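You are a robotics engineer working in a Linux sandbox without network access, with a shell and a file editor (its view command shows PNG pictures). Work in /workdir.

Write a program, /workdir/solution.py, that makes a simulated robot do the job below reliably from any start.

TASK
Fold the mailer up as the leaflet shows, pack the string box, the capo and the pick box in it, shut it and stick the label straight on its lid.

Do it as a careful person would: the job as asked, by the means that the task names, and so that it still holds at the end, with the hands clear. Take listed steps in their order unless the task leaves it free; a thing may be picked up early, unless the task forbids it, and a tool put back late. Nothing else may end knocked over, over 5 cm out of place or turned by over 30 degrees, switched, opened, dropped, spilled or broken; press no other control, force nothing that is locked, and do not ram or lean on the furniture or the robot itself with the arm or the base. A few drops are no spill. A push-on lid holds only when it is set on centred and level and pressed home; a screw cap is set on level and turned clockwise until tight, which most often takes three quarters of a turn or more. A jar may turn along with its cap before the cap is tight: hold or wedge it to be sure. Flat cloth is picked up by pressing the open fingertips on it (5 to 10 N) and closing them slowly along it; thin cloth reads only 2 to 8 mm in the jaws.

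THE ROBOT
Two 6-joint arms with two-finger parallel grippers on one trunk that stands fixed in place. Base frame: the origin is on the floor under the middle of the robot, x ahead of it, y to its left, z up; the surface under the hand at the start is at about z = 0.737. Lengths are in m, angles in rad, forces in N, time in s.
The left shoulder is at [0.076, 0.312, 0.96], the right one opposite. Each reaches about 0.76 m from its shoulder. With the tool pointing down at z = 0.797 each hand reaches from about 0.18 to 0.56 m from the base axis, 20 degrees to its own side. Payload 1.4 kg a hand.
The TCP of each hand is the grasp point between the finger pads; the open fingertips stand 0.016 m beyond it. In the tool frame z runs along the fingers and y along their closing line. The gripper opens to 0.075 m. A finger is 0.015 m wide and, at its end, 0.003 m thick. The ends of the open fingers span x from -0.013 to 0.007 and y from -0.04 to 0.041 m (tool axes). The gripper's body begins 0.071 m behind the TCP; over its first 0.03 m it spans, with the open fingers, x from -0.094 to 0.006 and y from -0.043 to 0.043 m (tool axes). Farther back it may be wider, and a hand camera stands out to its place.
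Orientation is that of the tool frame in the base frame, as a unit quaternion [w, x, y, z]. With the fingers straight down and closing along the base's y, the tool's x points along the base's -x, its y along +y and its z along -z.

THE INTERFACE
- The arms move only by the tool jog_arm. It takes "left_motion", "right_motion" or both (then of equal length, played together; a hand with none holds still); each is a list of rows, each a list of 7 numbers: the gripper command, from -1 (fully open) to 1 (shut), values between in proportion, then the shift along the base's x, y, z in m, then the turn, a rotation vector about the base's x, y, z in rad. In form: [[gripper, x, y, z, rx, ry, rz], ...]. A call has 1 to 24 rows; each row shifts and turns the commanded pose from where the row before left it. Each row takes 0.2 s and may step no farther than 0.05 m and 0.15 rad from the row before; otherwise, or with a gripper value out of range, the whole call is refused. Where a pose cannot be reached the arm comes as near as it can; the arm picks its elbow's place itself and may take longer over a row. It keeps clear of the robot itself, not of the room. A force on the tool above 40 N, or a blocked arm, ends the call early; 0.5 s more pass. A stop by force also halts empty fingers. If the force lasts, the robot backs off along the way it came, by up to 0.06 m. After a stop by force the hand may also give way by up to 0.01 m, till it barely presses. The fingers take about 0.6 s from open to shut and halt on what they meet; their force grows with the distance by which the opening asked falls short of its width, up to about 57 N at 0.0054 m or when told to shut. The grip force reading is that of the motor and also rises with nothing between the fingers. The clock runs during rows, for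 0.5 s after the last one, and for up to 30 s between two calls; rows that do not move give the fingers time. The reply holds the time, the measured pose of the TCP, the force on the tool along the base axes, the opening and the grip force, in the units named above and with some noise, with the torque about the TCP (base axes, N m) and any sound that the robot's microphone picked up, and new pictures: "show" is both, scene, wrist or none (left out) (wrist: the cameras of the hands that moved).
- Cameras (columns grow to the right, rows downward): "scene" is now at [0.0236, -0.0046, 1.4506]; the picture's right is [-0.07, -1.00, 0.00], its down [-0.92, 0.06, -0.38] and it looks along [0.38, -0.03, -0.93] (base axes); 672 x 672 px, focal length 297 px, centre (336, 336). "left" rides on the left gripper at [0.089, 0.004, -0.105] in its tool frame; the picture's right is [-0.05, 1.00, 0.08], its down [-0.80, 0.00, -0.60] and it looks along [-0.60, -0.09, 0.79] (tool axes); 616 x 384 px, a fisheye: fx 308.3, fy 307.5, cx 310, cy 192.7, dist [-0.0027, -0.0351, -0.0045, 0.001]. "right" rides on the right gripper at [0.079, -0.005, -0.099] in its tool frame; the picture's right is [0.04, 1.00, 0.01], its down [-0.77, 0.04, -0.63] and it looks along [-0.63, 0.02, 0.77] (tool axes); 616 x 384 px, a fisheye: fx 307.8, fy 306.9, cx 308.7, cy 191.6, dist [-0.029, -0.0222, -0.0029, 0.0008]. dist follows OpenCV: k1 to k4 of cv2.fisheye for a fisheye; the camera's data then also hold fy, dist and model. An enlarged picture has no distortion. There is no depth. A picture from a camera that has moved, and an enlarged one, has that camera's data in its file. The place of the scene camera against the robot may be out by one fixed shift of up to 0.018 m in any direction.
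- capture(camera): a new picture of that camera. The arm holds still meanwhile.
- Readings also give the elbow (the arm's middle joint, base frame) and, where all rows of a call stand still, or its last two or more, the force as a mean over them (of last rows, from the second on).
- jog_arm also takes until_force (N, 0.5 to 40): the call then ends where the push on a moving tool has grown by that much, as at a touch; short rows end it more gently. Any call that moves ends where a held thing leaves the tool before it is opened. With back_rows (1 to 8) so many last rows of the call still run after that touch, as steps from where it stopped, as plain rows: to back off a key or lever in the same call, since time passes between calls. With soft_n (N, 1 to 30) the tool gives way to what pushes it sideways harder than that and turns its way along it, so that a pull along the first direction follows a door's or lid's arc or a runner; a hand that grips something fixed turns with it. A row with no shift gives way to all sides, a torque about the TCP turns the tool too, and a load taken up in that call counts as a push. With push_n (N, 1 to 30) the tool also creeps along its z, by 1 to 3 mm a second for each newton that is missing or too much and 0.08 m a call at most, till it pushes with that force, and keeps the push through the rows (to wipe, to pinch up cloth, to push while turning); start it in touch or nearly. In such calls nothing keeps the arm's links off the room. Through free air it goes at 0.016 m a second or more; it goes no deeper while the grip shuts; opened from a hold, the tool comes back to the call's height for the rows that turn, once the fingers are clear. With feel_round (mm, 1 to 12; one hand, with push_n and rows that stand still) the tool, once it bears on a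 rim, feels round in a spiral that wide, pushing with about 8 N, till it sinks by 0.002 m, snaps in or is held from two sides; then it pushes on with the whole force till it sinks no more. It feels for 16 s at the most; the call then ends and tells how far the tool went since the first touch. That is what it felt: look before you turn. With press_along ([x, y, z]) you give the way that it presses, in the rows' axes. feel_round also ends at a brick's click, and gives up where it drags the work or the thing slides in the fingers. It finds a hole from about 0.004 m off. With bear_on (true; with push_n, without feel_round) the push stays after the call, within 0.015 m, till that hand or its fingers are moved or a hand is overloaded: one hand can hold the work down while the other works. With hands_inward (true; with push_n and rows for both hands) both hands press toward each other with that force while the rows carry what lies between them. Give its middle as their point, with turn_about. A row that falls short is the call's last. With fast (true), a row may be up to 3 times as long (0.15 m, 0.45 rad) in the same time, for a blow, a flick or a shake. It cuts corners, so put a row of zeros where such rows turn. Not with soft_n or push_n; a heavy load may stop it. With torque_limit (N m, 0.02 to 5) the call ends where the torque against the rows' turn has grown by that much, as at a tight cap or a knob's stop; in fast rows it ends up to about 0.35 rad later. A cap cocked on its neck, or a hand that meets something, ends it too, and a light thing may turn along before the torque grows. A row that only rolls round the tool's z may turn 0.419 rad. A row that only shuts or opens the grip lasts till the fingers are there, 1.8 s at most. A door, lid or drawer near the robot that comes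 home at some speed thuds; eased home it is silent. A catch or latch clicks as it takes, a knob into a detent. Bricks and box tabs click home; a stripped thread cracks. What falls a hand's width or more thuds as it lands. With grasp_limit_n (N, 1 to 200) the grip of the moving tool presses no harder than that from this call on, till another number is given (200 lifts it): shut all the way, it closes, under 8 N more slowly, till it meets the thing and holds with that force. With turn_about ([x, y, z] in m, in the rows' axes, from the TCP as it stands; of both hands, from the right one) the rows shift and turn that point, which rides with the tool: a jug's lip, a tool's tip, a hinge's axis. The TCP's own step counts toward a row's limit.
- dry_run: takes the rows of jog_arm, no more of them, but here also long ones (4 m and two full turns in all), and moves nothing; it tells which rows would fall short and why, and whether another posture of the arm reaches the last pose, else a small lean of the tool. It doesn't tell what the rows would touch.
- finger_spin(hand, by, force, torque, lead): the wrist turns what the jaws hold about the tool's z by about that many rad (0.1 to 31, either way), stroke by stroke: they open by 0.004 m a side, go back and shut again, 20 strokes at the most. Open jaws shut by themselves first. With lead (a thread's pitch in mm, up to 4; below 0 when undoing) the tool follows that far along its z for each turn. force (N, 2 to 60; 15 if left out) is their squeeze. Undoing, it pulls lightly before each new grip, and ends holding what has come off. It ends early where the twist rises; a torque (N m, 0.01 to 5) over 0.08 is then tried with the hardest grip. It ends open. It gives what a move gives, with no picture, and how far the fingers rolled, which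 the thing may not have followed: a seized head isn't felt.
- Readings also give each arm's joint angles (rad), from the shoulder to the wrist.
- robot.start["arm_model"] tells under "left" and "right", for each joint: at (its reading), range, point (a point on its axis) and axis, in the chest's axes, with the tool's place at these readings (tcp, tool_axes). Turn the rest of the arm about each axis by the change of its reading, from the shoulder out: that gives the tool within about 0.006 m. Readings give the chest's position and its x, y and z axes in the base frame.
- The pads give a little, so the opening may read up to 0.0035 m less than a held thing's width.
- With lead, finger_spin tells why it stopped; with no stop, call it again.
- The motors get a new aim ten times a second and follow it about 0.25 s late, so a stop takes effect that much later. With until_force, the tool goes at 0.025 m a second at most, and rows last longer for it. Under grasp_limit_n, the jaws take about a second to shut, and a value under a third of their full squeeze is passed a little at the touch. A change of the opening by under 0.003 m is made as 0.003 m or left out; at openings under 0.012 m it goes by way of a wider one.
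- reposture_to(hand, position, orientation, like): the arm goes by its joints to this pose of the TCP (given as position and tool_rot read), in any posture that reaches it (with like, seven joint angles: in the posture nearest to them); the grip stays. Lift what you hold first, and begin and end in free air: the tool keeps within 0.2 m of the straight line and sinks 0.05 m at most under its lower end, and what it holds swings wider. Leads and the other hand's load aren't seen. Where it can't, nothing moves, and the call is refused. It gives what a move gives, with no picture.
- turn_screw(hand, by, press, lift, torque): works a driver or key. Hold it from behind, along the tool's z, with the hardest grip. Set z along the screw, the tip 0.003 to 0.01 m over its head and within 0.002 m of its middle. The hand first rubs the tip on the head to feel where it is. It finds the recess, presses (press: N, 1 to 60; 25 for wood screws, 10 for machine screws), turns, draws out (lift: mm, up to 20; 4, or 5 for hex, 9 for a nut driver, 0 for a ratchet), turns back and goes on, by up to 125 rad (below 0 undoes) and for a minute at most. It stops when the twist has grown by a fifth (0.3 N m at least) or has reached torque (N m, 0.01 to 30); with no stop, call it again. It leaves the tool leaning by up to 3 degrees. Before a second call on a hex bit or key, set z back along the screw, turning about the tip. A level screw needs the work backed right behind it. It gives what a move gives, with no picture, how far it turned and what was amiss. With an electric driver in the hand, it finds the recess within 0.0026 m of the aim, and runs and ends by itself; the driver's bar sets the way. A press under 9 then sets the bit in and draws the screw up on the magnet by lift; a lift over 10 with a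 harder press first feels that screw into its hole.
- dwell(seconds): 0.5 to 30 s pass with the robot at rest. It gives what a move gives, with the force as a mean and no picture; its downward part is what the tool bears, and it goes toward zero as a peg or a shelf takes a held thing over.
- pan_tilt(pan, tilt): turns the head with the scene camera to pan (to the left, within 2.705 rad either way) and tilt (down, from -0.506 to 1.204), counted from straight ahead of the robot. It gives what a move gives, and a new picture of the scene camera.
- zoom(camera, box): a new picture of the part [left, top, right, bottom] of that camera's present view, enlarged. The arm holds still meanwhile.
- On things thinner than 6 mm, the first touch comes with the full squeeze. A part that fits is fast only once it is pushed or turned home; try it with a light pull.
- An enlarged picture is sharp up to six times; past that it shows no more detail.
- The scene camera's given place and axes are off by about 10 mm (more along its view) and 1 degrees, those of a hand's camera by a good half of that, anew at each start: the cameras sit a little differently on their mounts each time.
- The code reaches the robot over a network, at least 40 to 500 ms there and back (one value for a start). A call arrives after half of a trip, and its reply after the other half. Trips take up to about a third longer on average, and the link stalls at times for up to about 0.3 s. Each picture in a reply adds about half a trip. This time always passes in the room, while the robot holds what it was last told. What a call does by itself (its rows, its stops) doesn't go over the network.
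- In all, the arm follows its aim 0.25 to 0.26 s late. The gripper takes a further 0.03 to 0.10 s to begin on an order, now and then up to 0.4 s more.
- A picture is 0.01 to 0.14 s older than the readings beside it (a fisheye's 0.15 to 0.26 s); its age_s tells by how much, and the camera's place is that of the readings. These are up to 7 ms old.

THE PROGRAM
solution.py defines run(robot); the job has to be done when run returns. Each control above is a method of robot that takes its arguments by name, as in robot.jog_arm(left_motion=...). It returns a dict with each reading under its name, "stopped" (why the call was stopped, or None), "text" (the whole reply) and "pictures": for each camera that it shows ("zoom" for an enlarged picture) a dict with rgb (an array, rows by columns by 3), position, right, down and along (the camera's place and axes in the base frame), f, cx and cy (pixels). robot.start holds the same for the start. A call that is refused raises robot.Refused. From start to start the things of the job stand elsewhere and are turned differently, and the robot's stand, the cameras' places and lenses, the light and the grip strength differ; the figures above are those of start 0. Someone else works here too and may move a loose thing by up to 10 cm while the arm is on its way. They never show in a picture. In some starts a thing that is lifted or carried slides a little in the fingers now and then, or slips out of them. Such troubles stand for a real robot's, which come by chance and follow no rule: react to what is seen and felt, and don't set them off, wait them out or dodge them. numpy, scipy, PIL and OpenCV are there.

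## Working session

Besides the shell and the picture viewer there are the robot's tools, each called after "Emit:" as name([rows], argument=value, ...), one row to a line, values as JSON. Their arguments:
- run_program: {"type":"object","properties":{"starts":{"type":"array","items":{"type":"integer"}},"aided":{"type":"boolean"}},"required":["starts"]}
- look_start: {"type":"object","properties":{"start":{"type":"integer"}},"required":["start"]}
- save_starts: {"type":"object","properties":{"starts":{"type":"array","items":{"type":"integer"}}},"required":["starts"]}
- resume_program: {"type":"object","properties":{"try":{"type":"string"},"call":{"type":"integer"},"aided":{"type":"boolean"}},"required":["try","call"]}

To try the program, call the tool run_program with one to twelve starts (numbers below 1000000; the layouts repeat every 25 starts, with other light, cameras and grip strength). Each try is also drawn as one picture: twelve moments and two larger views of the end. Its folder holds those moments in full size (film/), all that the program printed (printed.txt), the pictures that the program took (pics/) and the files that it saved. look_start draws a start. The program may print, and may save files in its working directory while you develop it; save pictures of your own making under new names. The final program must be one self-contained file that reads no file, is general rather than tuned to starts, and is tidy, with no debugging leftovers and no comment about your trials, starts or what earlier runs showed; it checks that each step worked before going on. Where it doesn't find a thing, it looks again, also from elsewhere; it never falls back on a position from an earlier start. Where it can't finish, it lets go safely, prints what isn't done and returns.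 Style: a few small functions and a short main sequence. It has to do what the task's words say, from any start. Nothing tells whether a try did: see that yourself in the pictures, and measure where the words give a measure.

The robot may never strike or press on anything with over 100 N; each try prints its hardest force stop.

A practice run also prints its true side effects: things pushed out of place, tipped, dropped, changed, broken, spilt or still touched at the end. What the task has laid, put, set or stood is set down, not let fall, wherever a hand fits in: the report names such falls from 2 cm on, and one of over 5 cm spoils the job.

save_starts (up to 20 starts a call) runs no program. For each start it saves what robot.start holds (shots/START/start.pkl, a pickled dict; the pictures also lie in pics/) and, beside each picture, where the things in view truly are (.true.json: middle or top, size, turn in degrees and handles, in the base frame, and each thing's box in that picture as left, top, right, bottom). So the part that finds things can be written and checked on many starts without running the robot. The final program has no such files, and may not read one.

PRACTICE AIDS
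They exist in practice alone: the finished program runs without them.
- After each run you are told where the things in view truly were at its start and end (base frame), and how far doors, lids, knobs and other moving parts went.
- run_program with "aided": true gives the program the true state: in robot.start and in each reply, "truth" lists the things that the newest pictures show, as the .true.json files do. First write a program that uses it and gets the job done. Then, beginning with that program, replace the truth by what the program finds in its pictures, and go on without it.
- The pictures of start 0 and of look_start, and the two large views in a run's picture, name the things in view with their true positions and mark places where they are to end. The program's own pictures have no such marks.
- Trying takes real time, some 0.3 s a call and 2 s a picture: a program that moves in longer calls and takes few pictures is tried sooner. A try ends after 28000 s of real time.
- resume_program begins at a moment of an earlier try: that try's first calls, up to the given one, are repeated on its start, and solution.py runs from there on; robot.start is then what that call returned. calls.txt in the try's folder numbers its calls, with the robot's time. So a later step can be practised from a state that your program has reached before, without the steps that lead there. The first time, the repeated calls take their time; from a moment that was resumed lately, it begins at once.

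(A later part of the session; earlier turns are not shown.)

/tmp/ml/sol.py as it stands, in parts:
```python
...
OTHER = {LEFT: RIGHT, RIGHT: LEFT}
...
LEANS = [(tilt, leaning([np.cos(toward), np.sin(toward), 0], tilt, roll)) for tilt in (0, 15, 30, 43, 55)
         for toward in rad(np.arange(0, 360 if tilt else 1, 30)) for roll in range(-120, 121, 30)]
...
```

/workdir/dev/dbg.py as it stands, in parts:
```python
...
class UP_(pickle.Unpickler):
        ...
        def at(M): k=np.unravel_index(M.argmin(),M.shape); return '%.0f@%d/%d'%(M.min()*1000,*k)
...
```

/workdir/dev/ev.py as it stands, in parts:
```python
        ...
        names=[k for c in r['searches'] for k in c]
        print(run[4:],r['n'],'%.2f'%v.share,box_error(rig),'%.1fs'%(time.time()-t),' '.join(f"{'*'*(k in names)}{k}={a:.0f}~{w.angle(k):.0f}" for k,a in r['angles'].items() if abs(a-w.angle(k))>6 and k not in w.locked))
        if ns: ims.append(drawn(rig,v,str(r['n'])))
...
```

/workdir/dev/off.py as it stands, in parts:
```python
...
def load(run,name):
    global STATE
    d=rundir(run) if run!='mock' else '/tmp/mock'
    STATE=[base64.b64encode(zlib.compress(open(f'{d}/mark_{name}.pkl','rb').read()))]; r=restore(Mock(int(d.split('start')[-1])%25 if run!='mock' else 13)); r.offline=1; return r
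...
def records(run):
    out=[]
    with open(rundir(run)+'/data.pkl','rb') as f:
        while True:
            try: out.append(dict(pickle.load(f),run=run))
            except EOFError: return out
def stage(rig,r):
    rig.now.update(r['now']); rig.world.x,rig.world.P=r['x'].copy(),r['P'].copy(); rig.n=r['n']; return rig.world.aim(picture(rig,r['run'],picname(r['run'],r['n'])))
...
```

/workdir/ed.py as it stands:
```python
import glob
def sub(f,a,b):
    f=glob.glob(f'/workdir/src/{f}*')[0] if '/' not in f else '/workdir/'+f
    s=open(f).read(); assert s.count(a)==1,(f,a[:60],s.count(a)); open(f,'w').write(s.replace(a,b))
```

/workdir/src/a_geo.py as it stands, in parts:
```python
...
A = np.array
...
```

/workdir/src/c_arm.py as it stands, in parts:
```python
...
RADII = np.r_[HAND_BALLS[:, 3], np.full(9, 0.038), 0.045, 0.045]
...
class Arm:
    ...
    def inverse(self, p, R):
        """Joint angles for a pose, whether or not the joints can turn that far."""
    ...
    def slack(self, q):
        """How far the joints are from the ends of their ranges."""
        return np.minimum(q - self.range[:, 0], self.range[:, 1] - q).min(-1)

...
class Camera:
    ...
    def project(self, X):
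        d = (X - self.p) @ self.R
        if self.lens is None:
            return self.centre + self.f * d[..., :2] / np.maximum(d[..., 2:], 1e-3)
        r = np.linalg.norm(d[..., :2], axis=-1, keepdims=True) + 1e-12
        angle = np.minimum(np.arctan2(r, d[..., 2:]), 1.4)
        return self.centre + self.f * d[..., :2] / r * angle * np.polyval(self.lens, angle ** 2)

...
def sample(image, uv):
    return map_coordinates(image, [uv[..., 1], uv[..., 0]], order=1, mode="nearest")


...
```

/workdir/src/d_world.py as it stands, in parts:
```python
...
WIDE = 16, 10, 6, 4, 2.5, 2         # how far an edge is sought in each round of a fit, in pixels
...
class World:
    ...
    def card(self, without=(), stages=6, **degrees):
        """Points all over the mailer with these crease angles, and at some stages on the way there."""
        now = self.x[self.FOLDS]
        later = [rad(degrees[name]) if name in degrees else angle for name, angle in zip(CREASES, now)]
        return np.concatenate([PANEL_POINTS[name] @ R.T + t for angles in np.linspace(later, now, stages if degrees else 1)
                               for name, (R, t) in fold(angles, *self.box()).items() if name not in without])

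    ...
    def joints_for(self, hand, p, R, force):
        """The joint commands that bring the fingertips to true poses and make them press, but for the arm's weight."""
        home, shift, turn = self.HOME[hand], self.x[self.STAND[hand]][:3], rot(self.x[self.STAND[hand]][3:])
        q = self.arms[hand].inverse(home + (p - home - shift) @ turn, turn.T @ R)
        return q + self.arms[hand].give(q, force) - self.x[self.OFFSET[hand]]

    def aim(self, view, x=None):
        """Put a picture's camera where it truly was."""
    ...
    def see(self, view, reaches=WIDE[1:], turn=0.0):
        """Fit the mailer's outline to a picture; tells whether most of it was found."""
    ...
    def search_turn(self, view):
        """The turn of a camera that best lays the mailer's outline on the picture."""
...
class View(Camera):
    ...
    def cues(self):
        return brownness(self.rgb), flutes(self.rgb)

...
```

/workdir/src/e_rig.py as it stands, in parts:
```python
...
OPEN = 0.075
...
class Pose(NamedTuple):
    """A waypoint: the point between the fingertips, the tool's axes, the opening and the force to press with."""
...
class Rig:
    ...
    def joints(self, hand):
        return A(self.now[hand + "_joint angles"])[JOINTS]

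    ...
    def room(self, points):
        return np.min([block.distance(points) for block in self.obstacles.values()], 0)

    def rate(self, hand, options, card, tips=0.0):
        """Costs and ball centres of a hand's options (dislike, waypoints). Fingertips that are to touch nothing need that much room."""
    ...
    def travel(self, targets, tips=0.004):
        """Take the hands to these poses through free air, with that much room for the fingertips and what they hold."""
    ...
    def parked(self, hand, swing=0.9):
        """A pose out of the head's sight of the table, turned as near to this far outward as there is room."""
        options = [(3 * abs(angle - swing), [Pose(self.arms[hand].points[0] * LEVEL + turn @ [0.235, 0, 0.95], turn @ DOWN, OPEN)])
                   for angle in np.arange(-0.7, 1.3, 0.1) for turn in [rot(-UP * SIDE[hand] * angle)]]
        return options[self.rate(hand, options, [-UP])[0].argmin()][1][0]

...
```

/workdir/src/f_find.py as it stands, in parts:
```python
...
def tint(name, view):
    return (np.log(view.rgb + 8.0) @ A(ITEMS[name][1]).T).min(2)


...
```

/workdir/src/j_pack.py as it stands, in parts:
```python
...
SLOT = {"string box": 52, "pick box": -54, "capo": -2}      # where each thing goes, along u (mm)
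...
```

View /tmp/a.png

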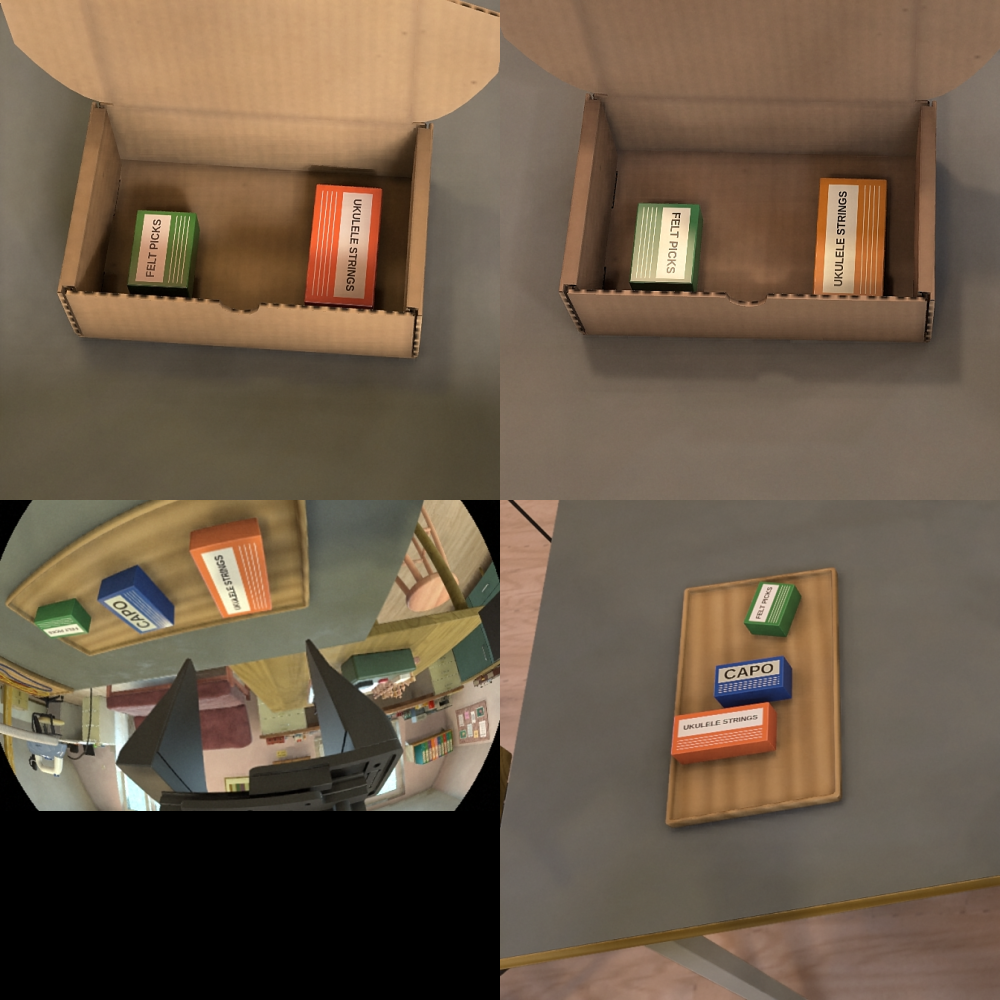

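```bash
cd /workdir && sed -n '/^def brownness/,$p' src/a_geo.py | head -22; grep -n "RADII\|LEEWAY\|BALLS" src/c_arm.py | head; sed -n '/^def distance_apart/,/^$/p' src/c_arm.py; cat > /tmp/t1.py <<'E'
exec(open('/workdir/dev/off.py').read())
print=builtins.print
for run in '102_start13 102_start3 102_start9 118_start3 118_start5 118_start7 118_start12 118_start13 118_start20 118_start1'.split():
    rig=load(run,0)
    R=[r for r in records(run) if r['searches'] is not None and r['stage'].startswith('pack')]
    s=''
    for r in R[:1]+R[-1:]:
        v=stage(rig,r); rig.world.x=r['after']; v=rig.world.aim(v)
        c=v.cues[0]; lid=np.median(sample(c,v.project(A([rig.at(u,61,40) for u in range(-80,81,3)]))))
        for name in SLOT:
            uv=v.project(A([rig.at(SLOT[name]+u,vv,22) for u in range(-24,25) for vv in range(-24,25,2)]))
            t=sample(c,uv); t2=sample(tint(name,v),uv); 
            s+='%5.2f %4.2f|'%(lid-np.percentile(t,10),np.ptp(np.percentile(t2,[7,93])))
        s+='  '
    print(run.ljust(12),s)
E
python3 /tmp/t1.py
```

```text
8:FINGER_BALLS = [(x, s * y, z, r) for x, y, z, r in (
11:HAND_BALLS = A(FINGER_BALLS + [(x, y, -94, 22) for x in (-11, -42, -73) for y in (-27, 27)] + [
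13:BALL_SPREAD = np.sign(HAND_BALLS[:, 1]) * np.r_[np.full(len(FINGER_BALLS), 0.5), np.full(10, 0.22)]
14:RADII = np.r_[HAND_BALLS[:, 3], np.full(9, 0.038), 0.045, 0.045]
15:LEEWAY = np.minimum(RADII + 0.003, 0.022)      # the room that each ball should have
69:        hand = HAND_BALLS[:, :3] + np.multiply.outer(gap, BALL_SPREAD)[..., None] * [0, 1, 0]
89:    use, m, n = np.r_[0, 1, 12, 13, 16:len(RADII)], len(way), others.shape[1]
94:    radii = np.r_[RADII[use][:-1], 0.03].astype(np.float32)       # the wrists' motors may come nearer than the rest
def distance_apart(way, others):
    """The least distance between one arm's balls along a way and the other arm's along each of several ways.
    Ways of equal length are gone together, otherwise the shorter one first."""
    use, m, n = np.r_[0, 1, 12, 13, 16:len(RADII)], len(way), others.shape[1]
    steps = np.arange(m if m == n else m + n - 1)
    a = way[..., use, :].astype(np.float32)[np.clip(steps - (n - 1) * (n < m), 0, m - 1)]
    b = others[..., use, :].astype(np.float32)[:, np.clip(steps - (m - 1) * (m < n), 0, n - 1)]
    square = (b ** 2).sum(-1)[..., None] + (a ** 2).sum(-1)[..., None, :] - b @ (2 * a.swapaxes(-1, -2))
    radii = np.r_[RADII[use][:-1], 0.03].astype(np.float32)       # the wrists' motors may come nearer than the rest
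    return (np.sqrt(np.abs(square)) - np.add.outer(radii, radii)).min((1, 2, 3, 4))

102_start13  -0.13 0.09|-0.13 0.07|-0.12 0.20|   0.30 0.47| 0.37 0.73| 0.95 1.17|  
102_start3   -0.22 0.05|-0.09 0.03|-0.10 0.20|   0.21 0.53| 0.38 0.62| 1.03 0.72|  
102_start9   -0.11 0.06|-0.11 0.05|-0.12 0.13|   0.27 0.62| 0.48 0.90| 1.22 1.92|  
118_start3   -0.21 0.04|-0.04 0.03|-0.10 0.13|   0.23 0.54| 0.38 0.67| 1.19 1.11|  
118_start5   -0.13 0.12|-0.11 0.13|-0.13 0.23|   0.29 0.55| 0.33 0.72| 1.05 0.79|  
118_start7   -0.14 0.04|-0.08 0.03|-0.11 0.09|   0.18 0.45| 0.26 0.45|-0.11 0.10|  
118_start12  -0.14 0.06|-0.10 0.06|-0.12 0.23|   0.24 0.67| 0.17 0.54|-0.12 0.24|  
118_start13  -0.11 0.10|-0.12 0.06|-0.12 0.16|   0.30 0.48| 0.37 0.69| 0.94 1.08|  
118_start20  -0.11 0.05|-0.08 0.03|-0.08 0.06|   0.24 0.57| 0.31 0.77| 1.37 1.30|  
118_start1   -0.13 0.06|-0.10 0.06|-0.10 0.20|  -0.13 0.06|-0.10 0.06|-0.10 0.21|  
```

```bash
cd /workdir && sed -n 1,84p src/c_arm.py; python3 - <<'E'
exec(open('/workdir/dev/off.py').read())
print=builtins.print
rig=load('118_start9',31); w=rig.world
print(np.degrees(w.x[:6]), w.x[48:54]*1000, rig.joints('left'), rig.goal['left'].p*1000)
for k,b in rig.obstacles.items(): print(k,b.middle*1000,b.half*1000)
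E
```

```text
# ---------------------------------------------------------------- arms and cameras

JOINTS = [0, 1, 3, 4, 5, 6]
TIP = A([-0.002, 0.0, 0.016])          # between the fingertips, from the TCP in tool axes
STIFFNESS = A([70, 70, 70, 11, 11, 11])    # of the joints, N m per rad
SAG = rad([0, 0.05, 0.08, 0.55, 0.5, 0])   # how far the joints give, per N m
# Balls that cover a hand: x, y, z from the fingertips and radius (mm). The first two are the fingertips.
FINGER_BALLS = [(x, s * y, z, r) for x, y, z, r in (
    (0, 1, -4, 4), (1, 3, -17, 5), (-13, 3, -18, 5), (-1, 6, -34, 8), (-17, 6, -34, 7), (-31, 6, -36, 7),
    (-5, 10, -57, 12), (-28, 10, -57, 12), (-51, 10, -59, 12)) for s in (1, -1)]
HAND_BALLS = A(FINGER_BALLS + [(x, y, -94, 22) for x in (-11, -42, -73) for y in (-27, 27)] + [
    (-42, 0, -135, 34), (-42, 0, -180, 34), (91, 0, -130, 26), (40, 0, -138, 10)]) / 1000
BALL_SPREAD = np.sign(HAND_BALLS[:, 1]) * np.r_[np.full(len(FINGER_BALLS), 0.5), np.full(10, 0.22)]
RADII = np.r_[HAND_BALLS[:, 3], np.full(9, 0.038), 0.045, 0.045]
LEEWAY = np.minimum(RADII + 0.003, 0.022)      # the room that each ball should have


class Arm:
    """Kinematics of one arm, for one pose or many. Its poses are those of the point between the fingertips."""

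    UPRIGHT = A([0, 0, 0, 0, np.pi / 2, 0])

    def __init__(self, start, hand):
        m, chest = start["arm_model"][hand], A(start["chest position"])
        self.at, self.range = A(m["at"])[JOINTS], A(m["range"])[JOINTS]
        self.points, self.axes = A(m["point"])[JOINTS] + chest, unit(A(m["axis"])[JOINTS])
        self.R = Rotation.from_matrix(A(m["tool_axes"]).T).as_matrix()
        self.p = A(m["tcp"]) + chest + self.R @ TIP
        self.p, self.R, self.points, self.axes = self.forward(self.UPRIGHT)
        self.at = self.UPRIGHT
        self.points[4, 0] -= 0.026      # to the middle of that joint's motor
        self.straight = -np.diff(np.arctan2(*np.diff(self.points[1:4, ::2].T)))[0]      # the elbow of the stretched arm
        self.range[2, 0] = self.straight + 0.2

    def forward(self, q):
        """Tip, tool axes, and a point and the axis of every joint."""
        turns = rot(self.axes * (q - self.at)[..., None])
        R, t, points, axes = np.eye(3) + 0 * turns[..., 0, :, :], np.zeros(3), [], []
        for j, (c, a) in enumerate(zip(self.points, self.axes)):
            points.append(R @ c + t)
            axes.append(R @ a)
            R = R @ turns[..., j, :, :]
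            t = points[-1] - R @ c
        return R @ self.p + t, R @ self.R, np.stack(points, -2), np.stack(axes, -2)

    def inverse(self, p, R):
        """Joint angles for a pose, whether or not the joints can turn that far."""
        base, shoulder, elbow, pitch = self.points[:4]
        centre = A([*self.points[5, :2], self.points[4, 2]])
        x, y, z = np.moveaxis(p - R @ (self.p - centre) - base, -1, 0)
        swing = np.arctan2(y, x)
        M = rot(-swing[..., None] * UP) @ R
        dip = np.arctan2(M[..., 0, 2], M[..., 2, 2]) % (2 * np.pi)
        upper, fore, wrist, foot = (complex(d[2], d[0]) for d in (elbow - shoulder, pitch - elbow, centre - pitch, shoulder - base))
        span = z + 1j * np.hypot(x, y) - foot - wrist * np.exp(1j * dip)
        cosine = (np.abs(span) ** 2 - abs(upper) ** 2 - abs(fore) ** 2) / (2 * abs(upper * fore))
        bend = self.straight + np.arccos(np.clip(cosine, -1, 1)) - 3 * np.clip(cosine - 1, 0, 0.3)
        lift = np.angle(span / (upper + fore * np.exp(1j * bend)))
        turns = [swing, lift, bend, dip - lift - bend, -np.arcsin(np.clip(M[..., 1, 2], -1, 1)), np.arctan2(M[..., 1, 0], M[..., 1, 1])]
        return self.UPRIGHT + np.stack(turns, -1) * np.sign(self.axes.sum(1))

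    def slack(self, q):
        """How far the joints are from the ends of their ranges."""
        return np.minimum(q - self.range[:, 0], self.range[:, 1] - q).min(-1)

    def balls(self, q, gap):
        """Centres of the balls that cover the hand and the arm."""
        p, R, points, _ = self.forward(q)
        hand = HAND_BALLS[:, :3] + np.multiply.outer(gap, BALL_SPREAD)[..., None] * [0, 1, 0]
        links = [np.linspace(points[..., j, :], points[..., j + 1, :], n, axis=-2)[..., 1:, :] for j, n in ((1, 5), (2, 7))]
        return np.concatenate([p[..., None, :] + hand @ np.swapaxes(R, -1, -2), *links, points[..., 4:5, :]], -2)

    def give(self, q, force):
        """How much farther the joints must be sent for the fingertips to press with this force."""
        p, _, points, axes = self.forward(q)
        return (np.cross(axes, p[..., None, :] - points) * force[..., None, :]).sum(-1) / STIFFNESS

    def sag(self, q):
        """How far the arm's own weight bends each joint."""
        p, R, points, axes = self.forward(q)
        centres = np.r_[(points[1:5] + points[2:6]) / 2, [p + R @ [-0.04, 0, -0.115]]]
        weights = np.outer([1.47, 0.98, 0.46, 0.4, 0.75], -9.81 * UP)
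        return SAG * [axes[j] @ np.cross(centres - points[j], weights)[max(j - 1, 0):].sum(0) for j in range(6)]

[-0.1 -0.2 -0.3 -3.7 -1.7  1.1] [-14.3   5.9   4.6   5.   -8.9   0. ] [ 1.   1.   1.3  0.9  2.3 -1.2] [433.6  11.8 828.1]
robot [  0.  -0. 868.] [185. 500.  35.]
room [  556.4 -1012.    812.5] [1000.  500.  230.]
label [ 556.4 -272.   812.5] [45.2 31.   0. ]
feeder [ 594.4 -272.   775.5] [60. 61. 37.]
string box [498.  443.2 752.1] [44.8 21.5 10. ]
pick box [645.7 407.2 752.1] [27.9 19.1 10. ]
capo [576.4 434.9 753.1] [35.1 19.9 11. ]
tray [577.7 435.5 743.1] [133.2  89.8   5. ]
leaflet [1330.    70.   738.1] [500. 360. 300.]
```

```bash
cd /workdir && python3 - <<'E'
exec(open('/workdir/dev/off.py').read())
print=builtins.print
np.set_printoptions(precision=2)
rig=load('118_start9',31); w=rig.world; hand='left'; arm=rig.arms[hand]; poses=[]
for (u, v), (tilt, R) in product(((-50, 0), (50, 0), (0, 60), (0, 130)), LEANS):
    sight = R @ [-0.089, 0, 0.121]
    if tilt < 50 and sight[2] < -0.09: poses.append(Pose(rig.at(u, v) + sight * 0.09 / sight[2], R, OPEN))
cost, balls = rig.rate(hand, [(0, [pose]) for pose in poses], w.card())
n=0
for p,c,b in zip(poses,cost,balls):
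    q=arm.inverse(p.p,p.R); s=w.joints_for(hand,p.p,p.R,p.force)
    if c==np.inf and arm.slack(q)>.2 and (rig.room(b[0,0])-RADII).min()>.02 and n<4: print(q,s); n+=1
print(arm.range.T)
E
```

```text
[ 0.59  1.07  0.76  1.32  1.57 -1.5 ] [ 0.59  1.25  0.43  1.54  1.59 -1.53]
[ 0.29  1.08  0.72  1.26  1.32 -1.79] [ 0.29  1.34  0.23  1.57  1.34 -1.81]
[0.42 1.12 0.69 1.12 1.42 0.96] [0.42 1.39 0.18 1.44 1.44 0.94]
[ 0.39  1.14  0.66  1.09  1.54 -1.7 ] [ 0.39  1.41  0.14  1.41  1.56 -1.72]
[[-2.58 -1.54  0.44 -1.54  0.03 -2.06]
 [ 3.02  2.06  3.05  1.54  3.11  2.06]]
```

```bash
cd /workdir && python3 - <<'E'
from ed import sub
sub('f_','''        rig.travel({hand: poses[visited[-1]], OTHER[hand]: rig.parked(OTHER[hand])})
        view = rig.view(hand)
        if world.see(view, WIDE, world.search_turn(view)):
            views.append(view)
''','''        with suppress(Trouble):
            rig.travel({hand: poses[visited[-1]], OTHER[hand]: rig.parked(OTHER[hand])})
            view = rig.view(hand)
            if world.see(view, WIDE, world.search_turn(view)):
                views.append(view)
''')
E
./tr 118_start5 637 | head -24; echo; ./tr 118_start2 100 | grep -v "plan [0-9][0-9]\|MOVE" | head -50
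```

```text
637 slot True [-3. -5. 13.] yaw 90 tilt 0
637 - lid's right wing 0
637 plan 15 1s r[142 66 180] t32@2 c@-5 | l[-128 109 19] t52@171 c@-95
647 peak err [ 8 -5 8] TILT 2 lid=-3 tuck=-22 wingR=146
648 done F11/2 err [ 0 -3 2] lid=-1 tuck=-9 wingR=84
652 - lid's left wing 0
652 here inf -> goal (0.39 0.10 -90) dislike 6
652 MOVE to (0.390 0.100 -90) 
655 no room
655 lid's left wing: a hand meets something on its way in
656 done F2/9 err [-4 -1 0] TILT 18 lid=7 wingR=86
660 look (0.392 -0.007 -76) topR=89~84 wingR=80
660 - lid's left wing 1
660 here inf -> goal (0.39 0.10 -90) dislike 6
660 MOVE to (0.390 0.100 -90) 
663 no room
663 lid's left wing: a hand meets something on its way in
664 done F2/8 TILT 13 innerR=90 lid=5
668 - lid's left wing 2
668 here inf -> goal (0.39 0.10 -90) dislike 6
668 MOVE to (0.390 0.100 -90) 
676 done F4/5 err [-1 3 1] lid=-1
680 look (0.391 0.098 -90) innerL=87~96 topL=94~84
692 peak err [-3 1 -3] lid=-3 tuck=-12 wingL=154 wingR=72

100 peak back=43 bearL=56
104 done F7/15 back=16 bearL=9
108 - back wall 1
108 here 18 -> goal (0.43 0.08 -74) dislike 0
120 done F16/12 err [-1 -3 1] 
136 peak err [1 4 0] back=101 lid=7 wingL=5
137 done F3/23 err [1 4 0] back=52 lid=1 wingL=2
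141 - front wall 0
141 here inf -> goal (0.49 0.08 -74) dislike 2
153 done F12/12 
175 prised back=49 fearL=44
179 peak fearL=57 front=53
183 done F7/14 fearL=9 front=23
187 - front wall 1
229 done F17/22 err [-4 3 2] fearL=-8 fearR=-16 front=88
233 - back wall 0
274 done F11/26 err [ 8 4 -2] back=150 bearL=-39 bearR=-18
278 look (0.489 0.083 -74) wingL=1~-41
278 - back wall 1
316 done F14/27 back=158 bearL=-65 bearR=-35
320 look (0.488 0.083 -74) wingL=0~-85
320 - back wall 2
330 peak bearL=-35
331 done F3/21 back=96
335 look (0.488 0.082 -74) wingL=1~-85
335 - back wall 3
346 peak 
347 done F2/23 
351 look (0.489 0.083 -73) wingL=2~-87
351 - back wall 4
362 peak 
363 done F2/23 
367 look (0.489 0.084 -73) wingL=2~-87
367 - back wall 5
378 peak 
379 done F3/23 
383 look (0.490 0.085 -73) wingL=2~-87
383 - back wall 6
393 peak 
394 done F3/22 
398 look (0.491 0.085 -73) wingL=2~-92
398 - back wall 7
409 peak 
410 done F4/23 
414 look (0.491 0.086 -73) wingL=2~-92
414 ERROR FAILED back wall: Trouble('raising the back wall does not work') [('raise_wall', 1658), ('persist', 1461)]
414 END FAILED back wall: Trouble('raising the back wall does not work') t=822 real 1236 cpu 94
```

```bash
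cd /workdir && python3 dev/ev.py 118_start2,278,320 118_start22,$(python3 - <<'E'
exec(open('/workdir/dev/off.py').read())
builtins.print(','.join(str(r['n']) for r in records('118_start22') if r['searches'] is not None)[-7:])
E
); ./tr 118_start22 130 | head -30
```

```text
start2 278 0.60 err [1 2 0] 1.2s wingL=1~-41
start2 320 0.61 err [0 2 0] 1.2s wingL=0~-85
start22 227 0.16 err [ 5  6 -3] 0.8s bearL=9~31 wingL=1~9 back=46~34 tuck=-0~-23
start22 240 0.15 err [ 4  6 -3] 1.1s bearL=9~31 wingL=1~9 back=46~34 tuck=-0~-23
130 ! ['left hand out of reach, approached as far as the arm can: row 10 (row 10: joint 4 at its end (1 is a']
130 done F2/5 
134 look (0.438 0.205 -66) bearL=9~-1
134 - front wall 1
134 here inf -> goal (0.47 -0.16 -74) dislike 4
134 MOVE to (0.409 0.044 -69) 
141 ! stopped in row 5 (left hand)
141 no room
141 front wall: an arm was stopped on its way
143 done F9/11 err [12 32 0] back=49
147 look (0.425 0.174 -66) bearL=9~-5
147 - front wall 2
147 here inf -> goal (0.45 -0.12 -66) dislike 3
147 MOVE to (0.393 0.036 -66) 
160 done F27/16 err [ -2 -110 -13] back=47
173 look (0.399 0.152 -55) bearL=9~-2 lid=-0~-5 wingL=1~-12
173 MOVE to (0.376 0.081 -59) 
185 done F11/13 err [ 6 -39 -14] 
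192 look (0.369 0.122 -45) wingL=1~-5
192 MOVE to (0.369 0.041 -55) 
205 done F25/12 err [ 13 -61 -17] 
212 MOVE to (0.363 0.031 -52) 
223 done F21/11 err [ 23 -43 -22] 
236 look (0.363 0.031 -52) err [ 24 -42 -22] 
236 no room
236 front wall: the mailer is not to be made out
238 done F11/2 err [ 24 -42 -22] 
249 look (0.363 0.031 -52) err [ 24 -42 -22] 
249 ERROR FAILED front wall: Trouble('the mailer is not to be made out') [('raise_wall', 1658), ('persist', 1458), ('stands', 1655), ('look', 1178)]
249 END FAILED front wall: Trouble('the mailer is not to be made out') t=538 real 1015 cpu 207
```

View /tmp/a.png

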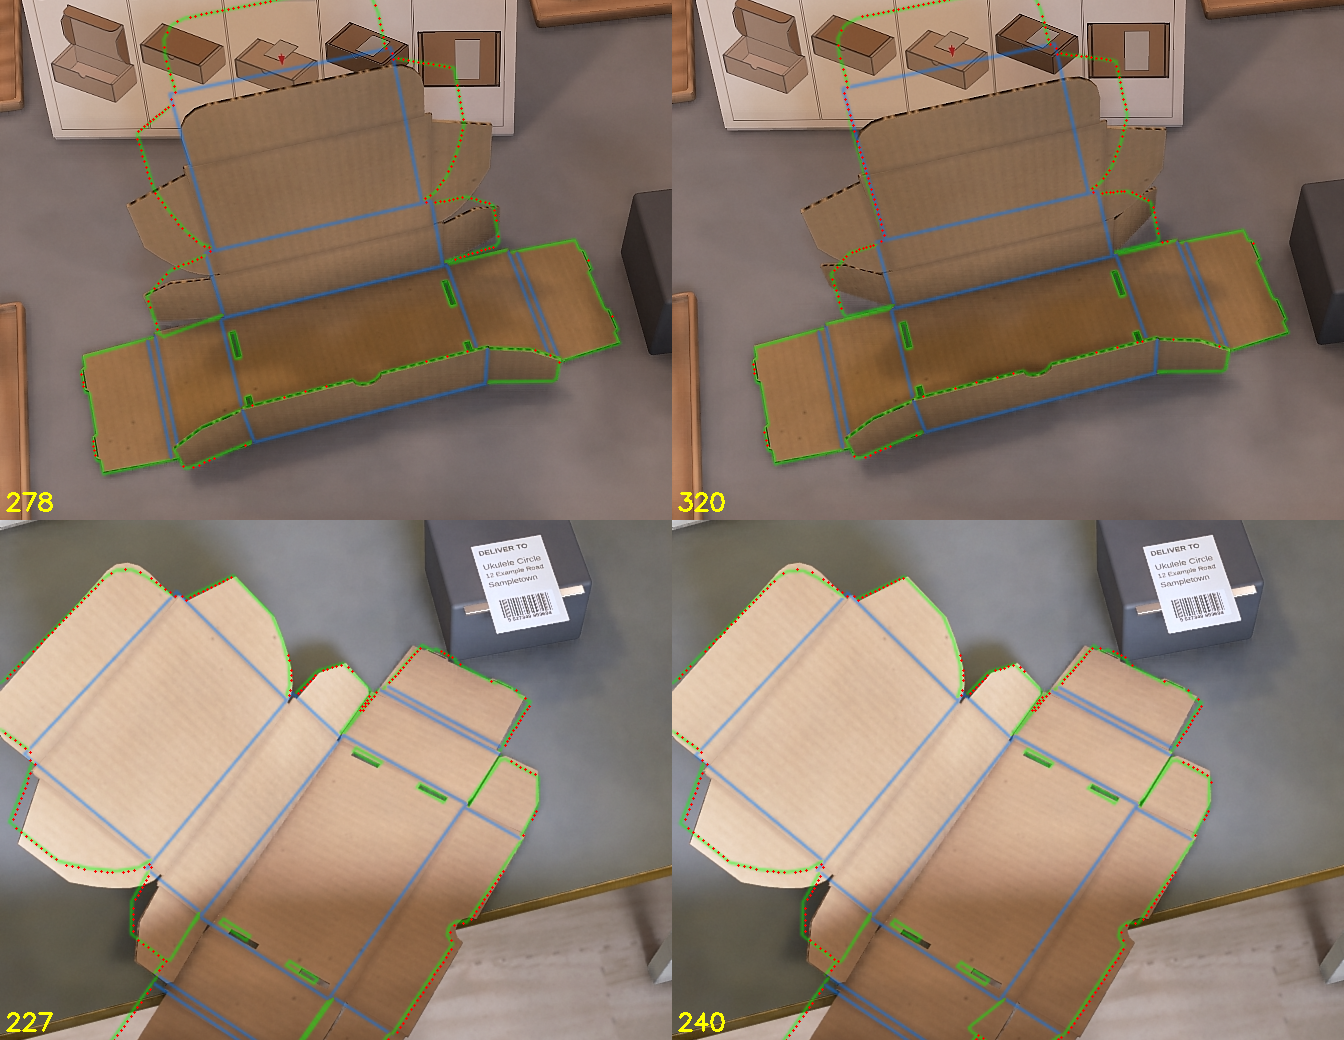

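```bash
cd /workdir && ./tr 118_start22 60 130 | cut -c1-130; echo; ./tr 118_start0 330 | grep -v "plan" | cut -c1-130 | head -48
```

```text
67 bearings (0.358 0.205 -62) 
67 table [240. 200. 743.2] leaflet [740. 280. 743.2]
68 - back wall 0
68 here inf -> goal (0.43 0.20 -66) dislike 1
68 MOVE to (0.430 0.200 -66) 
79 done F14/12 err [-6 -3 0] 
99 prised bearL=45
103 peak back=53 bearL=56
107 done F6/18 back=20 bearL=9
111 - back wall 1
122 peak back=103 lid=8 wingL=5
123 done F3/21 back=52 wingL=2
127 look (0.438 0.205 -66) bearL=9~22
127 - front wall 0
127 here inf -> goal (0.45 -0.12 -66) dislike 3
127 MOVE to (0.402 0.057 -66) 
128 ! ['right hand out of reach, approached as far as the arm can: row 5 (row 5: the arm would meet the robo']
128 no room
128 front wall: an arm was stopped on its way
130 ! ['left hand out of reach, approached as far as the arm can: row 10 (row 10: joint 4 at its end (1 is a']
130 done F2/5 

335 peak fearR=164 front=80
336 done F21/3 fearR=91
340 - right back ear in 0
350 peak back=80 bearR=167 fearR=104
351 done F21/2 bearR=93 fearR=90
355 - left side wall 0
370 prised innerL=14 outerL=7 topL=58
373 peak bearL=102 fearL=102 innerL=12 outerL=-0 topL=157
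377 peak bearL=95 fearL=91 innerL=-5 outerL=71 topL=35
378 done F10/22 innerL=-1 topL=63
383 - left side wall 1
406 left side wall: the inner wall does not go in over the ears
407 done F19/23 err [1 4 0] bearL=108 innerL=9 outerL=53 topL=74
411 - left side wall 2
444 left side wall: the inner wall does not go in over the ears
445 done F24/23 err [-1 5 1] bearL=104
449 - left side wall 3
470 ! stopped in row 18 (left hand): the held thing left the tool; the commanded pose is now the []
473 ! ['heard: click, click']
475 ! stopped in row 3 (right hand)
475 left side wall: an arm was stopped on its way
476 done F27/25 err [-2 3 1] back=88 bearL=90 fearL=90 front=88 innerL=96 outerL=90 topL=83
482 - left side wall 4
512 left side wall: a flap does not come up from the table
513 done F7/24 
517 - left side wall 5
549 left side wall: a flap does not come up from the table
550 done F7/23 err [-4 -1 2] 
554 - left side wall 6
588 left side wall: a flap does not come up from the table
589 done F7/23 err [-2 1 2] 
594 ERROR FAILED left side wall: Trouble('folding the left side wall does not work') [('fold_side', 1802), ('persist', 1461)]
594 END FAILED left side wall: Trouble('folding the left side wall does not work') t=1106 real 1770 cpu 158
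```

```bash
cd /workdir && ./tr 118_start0 100 335 | grep -E "done|peak| - " | cut -c1-110 | paste -sd'|' | cut -c1-1500; echo; ./tr 118_start16 100 | grep -v "plan" | cut -c1-130 | paste -sd'|' | cut -c1-3000; grep -h "^128 .*!\|^141 .*!\|^475 .*!" runs/118_start22/trace.txt runs/118_start0/trace.txt | cut -c1-250
```

```text
105 done F13/13 err [ 3 -1 -2] |110 done F2/1 |111 - back wall 0|129 peak back=54 bearL=55|133 done F6/17 back=21 bearL=9|137 - back wall 1|148 peak back=103 lid=8 wingL=4|149 done F2/19 back=53 lid=1 wingL=2|154 - front wall 0|162 done F13/12 err [-4 -3 0] |188 peak fearL=56 front=52|192 done F6/14 fearL=9 front=21|196 - front wall 1|232 done F14/19 fearL=-3 fearR=-10 front=86|236 - back wall 0|280 done F9/27 err [ 7 1 -2] back=148 bearL=-29 bearR=-13|285 - squaring the mailer up 0|293 done F12/12 bearL=-4|297 done F1/2 |298 - left front ear in 0|307 peak back=86 fearL=162 front=81|308 done F2/18 fearL=91|312 - left back ear in 0|321 peak back=82 bearL=171 front=83|322 done F2/16 bearL=95 fearL=81 front=78|326 - right front ear in 0|335 peak fearR=164 front=80

109 peak back=102 lid=8 wingL=4|110 done F2/22 back=52 lid=1 wingL=2|114 - front wall 0|114 here inf -> goal (0.49 0.02 -74) dislike 2|114 MOVE to (0.490 0.020 -74) |125 done F14/11 |148 prised back=50 fearL=45|152 peak fearL=57 front=53|156 done F8/15 fearL=9 front=21|160 - front wall 1|200 done F16/21 err [-3 2 1] fearL=-37 fearR=-37 front=94|204 - back wall 0|244 done F12/26 err [ 4 -3 -1] back=150 bearL=-35 bearR=-15|249 - squaring the mailer up 0|249 MOVE to (0.450 0.060 -90) |257 done F11/13 err [ 1 -1 2] bearL=-7|261 done F2/3 |262 - left front ear in 0|272 peak back=85 fearL=161 front=89|273 done F2/19 fearL=89 front=88|277 - left back ear in 0|287 peak back=78 bearL=164 front=89|288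 done F3/17 bearL=90|292 - right front ear in 0|301 peak fearR=163 front=87|302 done F21/3 fearR=90|306 - right back ear in 0|315 peak back=80 bearR=165|316 done F18/2 bearR=91|320 - left side wall 0|334 prised innerL=13 outerL=8 topL=65|337 peak bearL=102 fearL=103 innerL=11 outerL=-0 topL=157|341 peak bearL=90 fearL=89 innerL=-6 outerL=66 topL=42|342 done F9/22 innerL=-1 outerL=34 topL=67|346 look (0.451 0.063 -93) topL=67~59|346 - left side wall 1|363 ! stopped in row 4 (right hand)|363 left side wall: an arm was stopped on its way|364 done F3/22 err [1 3 0] back=86 innerL=107 outerL=90 topL=70|370 look (0.451 0.062 -93) fearL=90~80 topL=70~41|370 - left side wall 2|381 peak fearR=88|383 l at [-155 -7 28] e [ 0 -1 -2] F [0 0 1] trim [0 0 0] gap 0.0|385 nopinch (0.451 0.063 -93) |385 left side wall: the fingers close on nothing|386 done F2/22 |390 look (0.452 0.062 -93) fearL=90~80 topL=70~41|390 - left side wall 3|401 peak |403 l at [-154 -8 27] e [ 0 0 -1] F [0 0 0] trim [0 0 0] gap 0.0|405 nopinch (0.451 0.063 -93) |405 left side wall: the fingers close on nothing|406 done F2/22 |410 look (0.453 0.063 -93) fearL=90~80 topL=70~42|410 - left side wall 4|420 peak |422 l at [-154 -8 27] e [ 0 0 -1] F [ 0 -1 0] trim [0 0 0] gap 0.0|424 nopinch (0.452 0.062 -93) |424 left side wall: the fingers close on nothing|425 done F2/23 |429 look (0.453 0.063 -93) fearL=90~80 topL=70~45|429 - left side wall 5|440 peak |442 l at [-154 -8 27] e [-1 0 0] F [-1 -1 0] trim [0 0 0] gap 0.0|444 nopinch (0.452 0.063 -93) innerL=105|444 left side wall: the fingers close on nothing|445 done F2/23 |449 look (0.453 0.063 -92) fearL=90~80 topL=70~46|449 - left side wall 6|460 peak |462 l at [-154 -8 28] e [-1 0 -2] F [-1 0 1] trim [0 0 0] gap 0.0|464 nopinch (0.452 0.063 -92) |464 left side wall: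 the fingers close on nothing|465 done F2/22 |469 look (0.454 0.063 -92) fearL=90~80 topL=71~48|469 ERROR FAILED left side wall: Trouble('folding the left side wall does not work') [('fold_side', 1802), ('persist', 1461)]|469 END FAILED left side wall: Trouble('folding the left side wall does not work') t=903 real 1511 cpu 150
128   !  ['right hand out of reach, approached as far as the arm can: row 5 (row 5: the arm would meet the robo']
141   ! stopped in row 5 (left hand): the force on the tool passed its limit at 40 N (the readings []
475   ! stopped in row 3 (right hand): the force on the tool passed its limit at 40 N (the reading []
```

```bash
cd /workdir && python3 dev/lg.py 118_start16 359 364 lr outerL topL innerL | cut -c1-170; grep "^346.*plan" runs/118_start16/trace.txt; python3 dev/lg.py 118_start0 468 476 lr outerL topL innerL | cut -c1-170; grep "^449.*plan" runs/118_start0/trace.txt; python3 - <<'E'
import pickle
for run,n in (('118_start16',363),('118_start0',475),('118_start22',128)):
    f=open(f'runs/{run}/log.pkl','rb')
    while 1:
        r=pickle.load(f)
        if r['n']==n: print([l[:420] for l in r['now']['text'].split('\n') if 'stopped' in l or 'reach' in l]); break
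E
```

```text
359 track  l[-95 -16 69] e[3 1 2] F[-3 -1 1] g75 r[55 -6 2] e[2 2 1] F[4 -1 20] g0 outerL=64 topL=68 innerL=-1 box[-1 0 2 -0 t0] 
360 track  l[-88 -16 73] e[3 1 2] F[-2 0 -1] g75 r[55 -5 2] e[2 2 1] F[3 -1 21] g0 outerL=78 topL=68 innerL=-1 box[-1 0 2 -0 t0] 
361 track  l[-86 -15 74] e[1 1 1] F[-3 1 0] g75 r[55 -5 2] e[2 2 1] F[2 -1 21] g0 outerL=81 topL=68 innerL=-1 box[-1 0 2 -0 t0] 
362 roll_in  l[-75 1 20] e[-5 4 -5] F[-2 -2 2] g40 r[58 -7 2] e[2 1 1] F[4 -1 21] g0 outerL=90 topL=98 innerL=43 box[3 -2 2 -0 t0] 
363 press_home  l[-91 2 21] e[-3 3 -5] F[-2 -1 0] g8 r[54 0 7] e[6 -5 -4] F[0 0 2] g0 outerL=90 topL=69 innerL=111 box[4 -1 2 -0 t0] stopped in row 4 (right hand): the fo
364 draw_back  l[-86 -25 82] e[-4 -1 2] F[0 1 0] g24 r[55 0 7] e[0 0 0] F[0 1 1] g0 outerL=90 topL=70 innerL=107 box[4 -1 2 -0 t0] 
346   plan 8 0s l[-123  -32   81] t28@-99 c@-87 | r[58 -4 21] t30@-27 c@-27
468 track  l[-87 -19 69] e[2 3 7] F[-1 -1 -1] g75 r[55 -4 1] e[4 0 1] F[2 -2 21] g0 outerL=77 topL=77 innerL=10 box[1 -1 1 0 t0] 
469 track  l[-86 -18 73] e[1 2 2] F[0 0 0] g75 r[55 -4 1] e[4 0 1] F[2 -1 20] g0 outerL=80 topL=77 innerL=10 box[1 -1 1 0 t0] 
470 roll_in  l[-78 1 28] e[-1 6 -13] F[0 0 0] g38 r[59 6 9] e[3 -10 -6] F[0 0 1] g0 outerL=90 topL=76 innerL=64 box[3 -1 1 0 t0] stopped in row 18 (left hand): the held t
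471 roll_in  l[-75 2 24] e[-4 4 -8] F[-3 -2 2] g39 r[58 -5 0] e[4 1 3] F[3 -3 23] g0 outerL=91 topL=81 innerL=60 box[3 -1 1 0 t0] 
472 press_home  l[-91 6 22] e[-3 0 -6] F[-1 -1 3] g8 r[59 -5 0] e[3 1 3] F[3 -1 22] g0 outerL=90 topL=68 innerL=112 box[4 0 1 -1 t0] 
473 press_home  l[-94 5 14] e[-1 6 -7] F[-4 -3 26] g9 r[59 -5 0] e[3 1 3] F[3 -2 22] g0 outerL=90 topL=82 innerL=98 box[4 0 1 -1 t0] 
474 press_home  l[-92 8 17] e[-2 2 -10] F[-4 -3 2] g9 r[59 -5 0] e[3 1 3] F[4 -1 24] g0 outerL=90 topL=83 innerL=98 box[4 0 1 -1 t0] 
475 roll_side  l[-89 -11 7] e[0 -5 3] F[0 0 0] g30 r[60 3 7] e[2 -8 -4] F[1 0 2] g0 outerL=90 topL=83 innerL=96 box[3 1 1 -1 t0] stopped in row 3 (right hand): the force 
476 draw_back  l[-90 -38 67] e[1 -1 2] F[0 0 -1] g45 r[60 3 7] e[0 1 0] F[1 0 0] g0  
449   plan 8 0s l[-107  -32   96] t28@-99 c@-87 | r[58 -4 21] t30@-68 c@-68
['stopped in row 4 (right hand): the force on the tool passed its limit at 40 N (the readings are from after the stop); the commanded pose is now the measured one']
['stopped in row 3 (right hand): the force on the tool passed its limit at 40 N (the readings are from after the stop); the commanded pose is now the measured one']
["right hand out of reach, approached as far as the arm can: row 5 (row 5: the arm would meet the robot's body; short by 0.016 m and 0.105 rad)"]
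```

```bash
cd /workdir && sed -i 's/if abs(a-w.angle(k))>6 and k not in w.locked))/if abs(a-w.angle(k))>6 and k not in w.locked),*[f"{k}~{w.angle(k):.0f}" for k in names if ns])/' dev/ev.py && python3 - <<'E'
exec(open('/workdir/dev/off.py').read())
for r,a,b in(('118_start16',364,372),('118_start0',405,484)): builtins.print([x['n'] for x in records(r) if x['searches'] is not None and a<x['n']<b])
E
python3 dev/ev.py 118_start16,370 118_start0,411,482
```

```text
[370]
[411, 449, 482]
start16 370 0.66 err [0 0 0] 3.1s *topL=70~41 fearL=90~80 outerL~90 topL~41
start0 411 0.74 err [0 1 0] 3.1s  outerL~55 topL~82
start0 482 0.67 err [1 1 0] 3.1s  outerL~88 topL~-1
```

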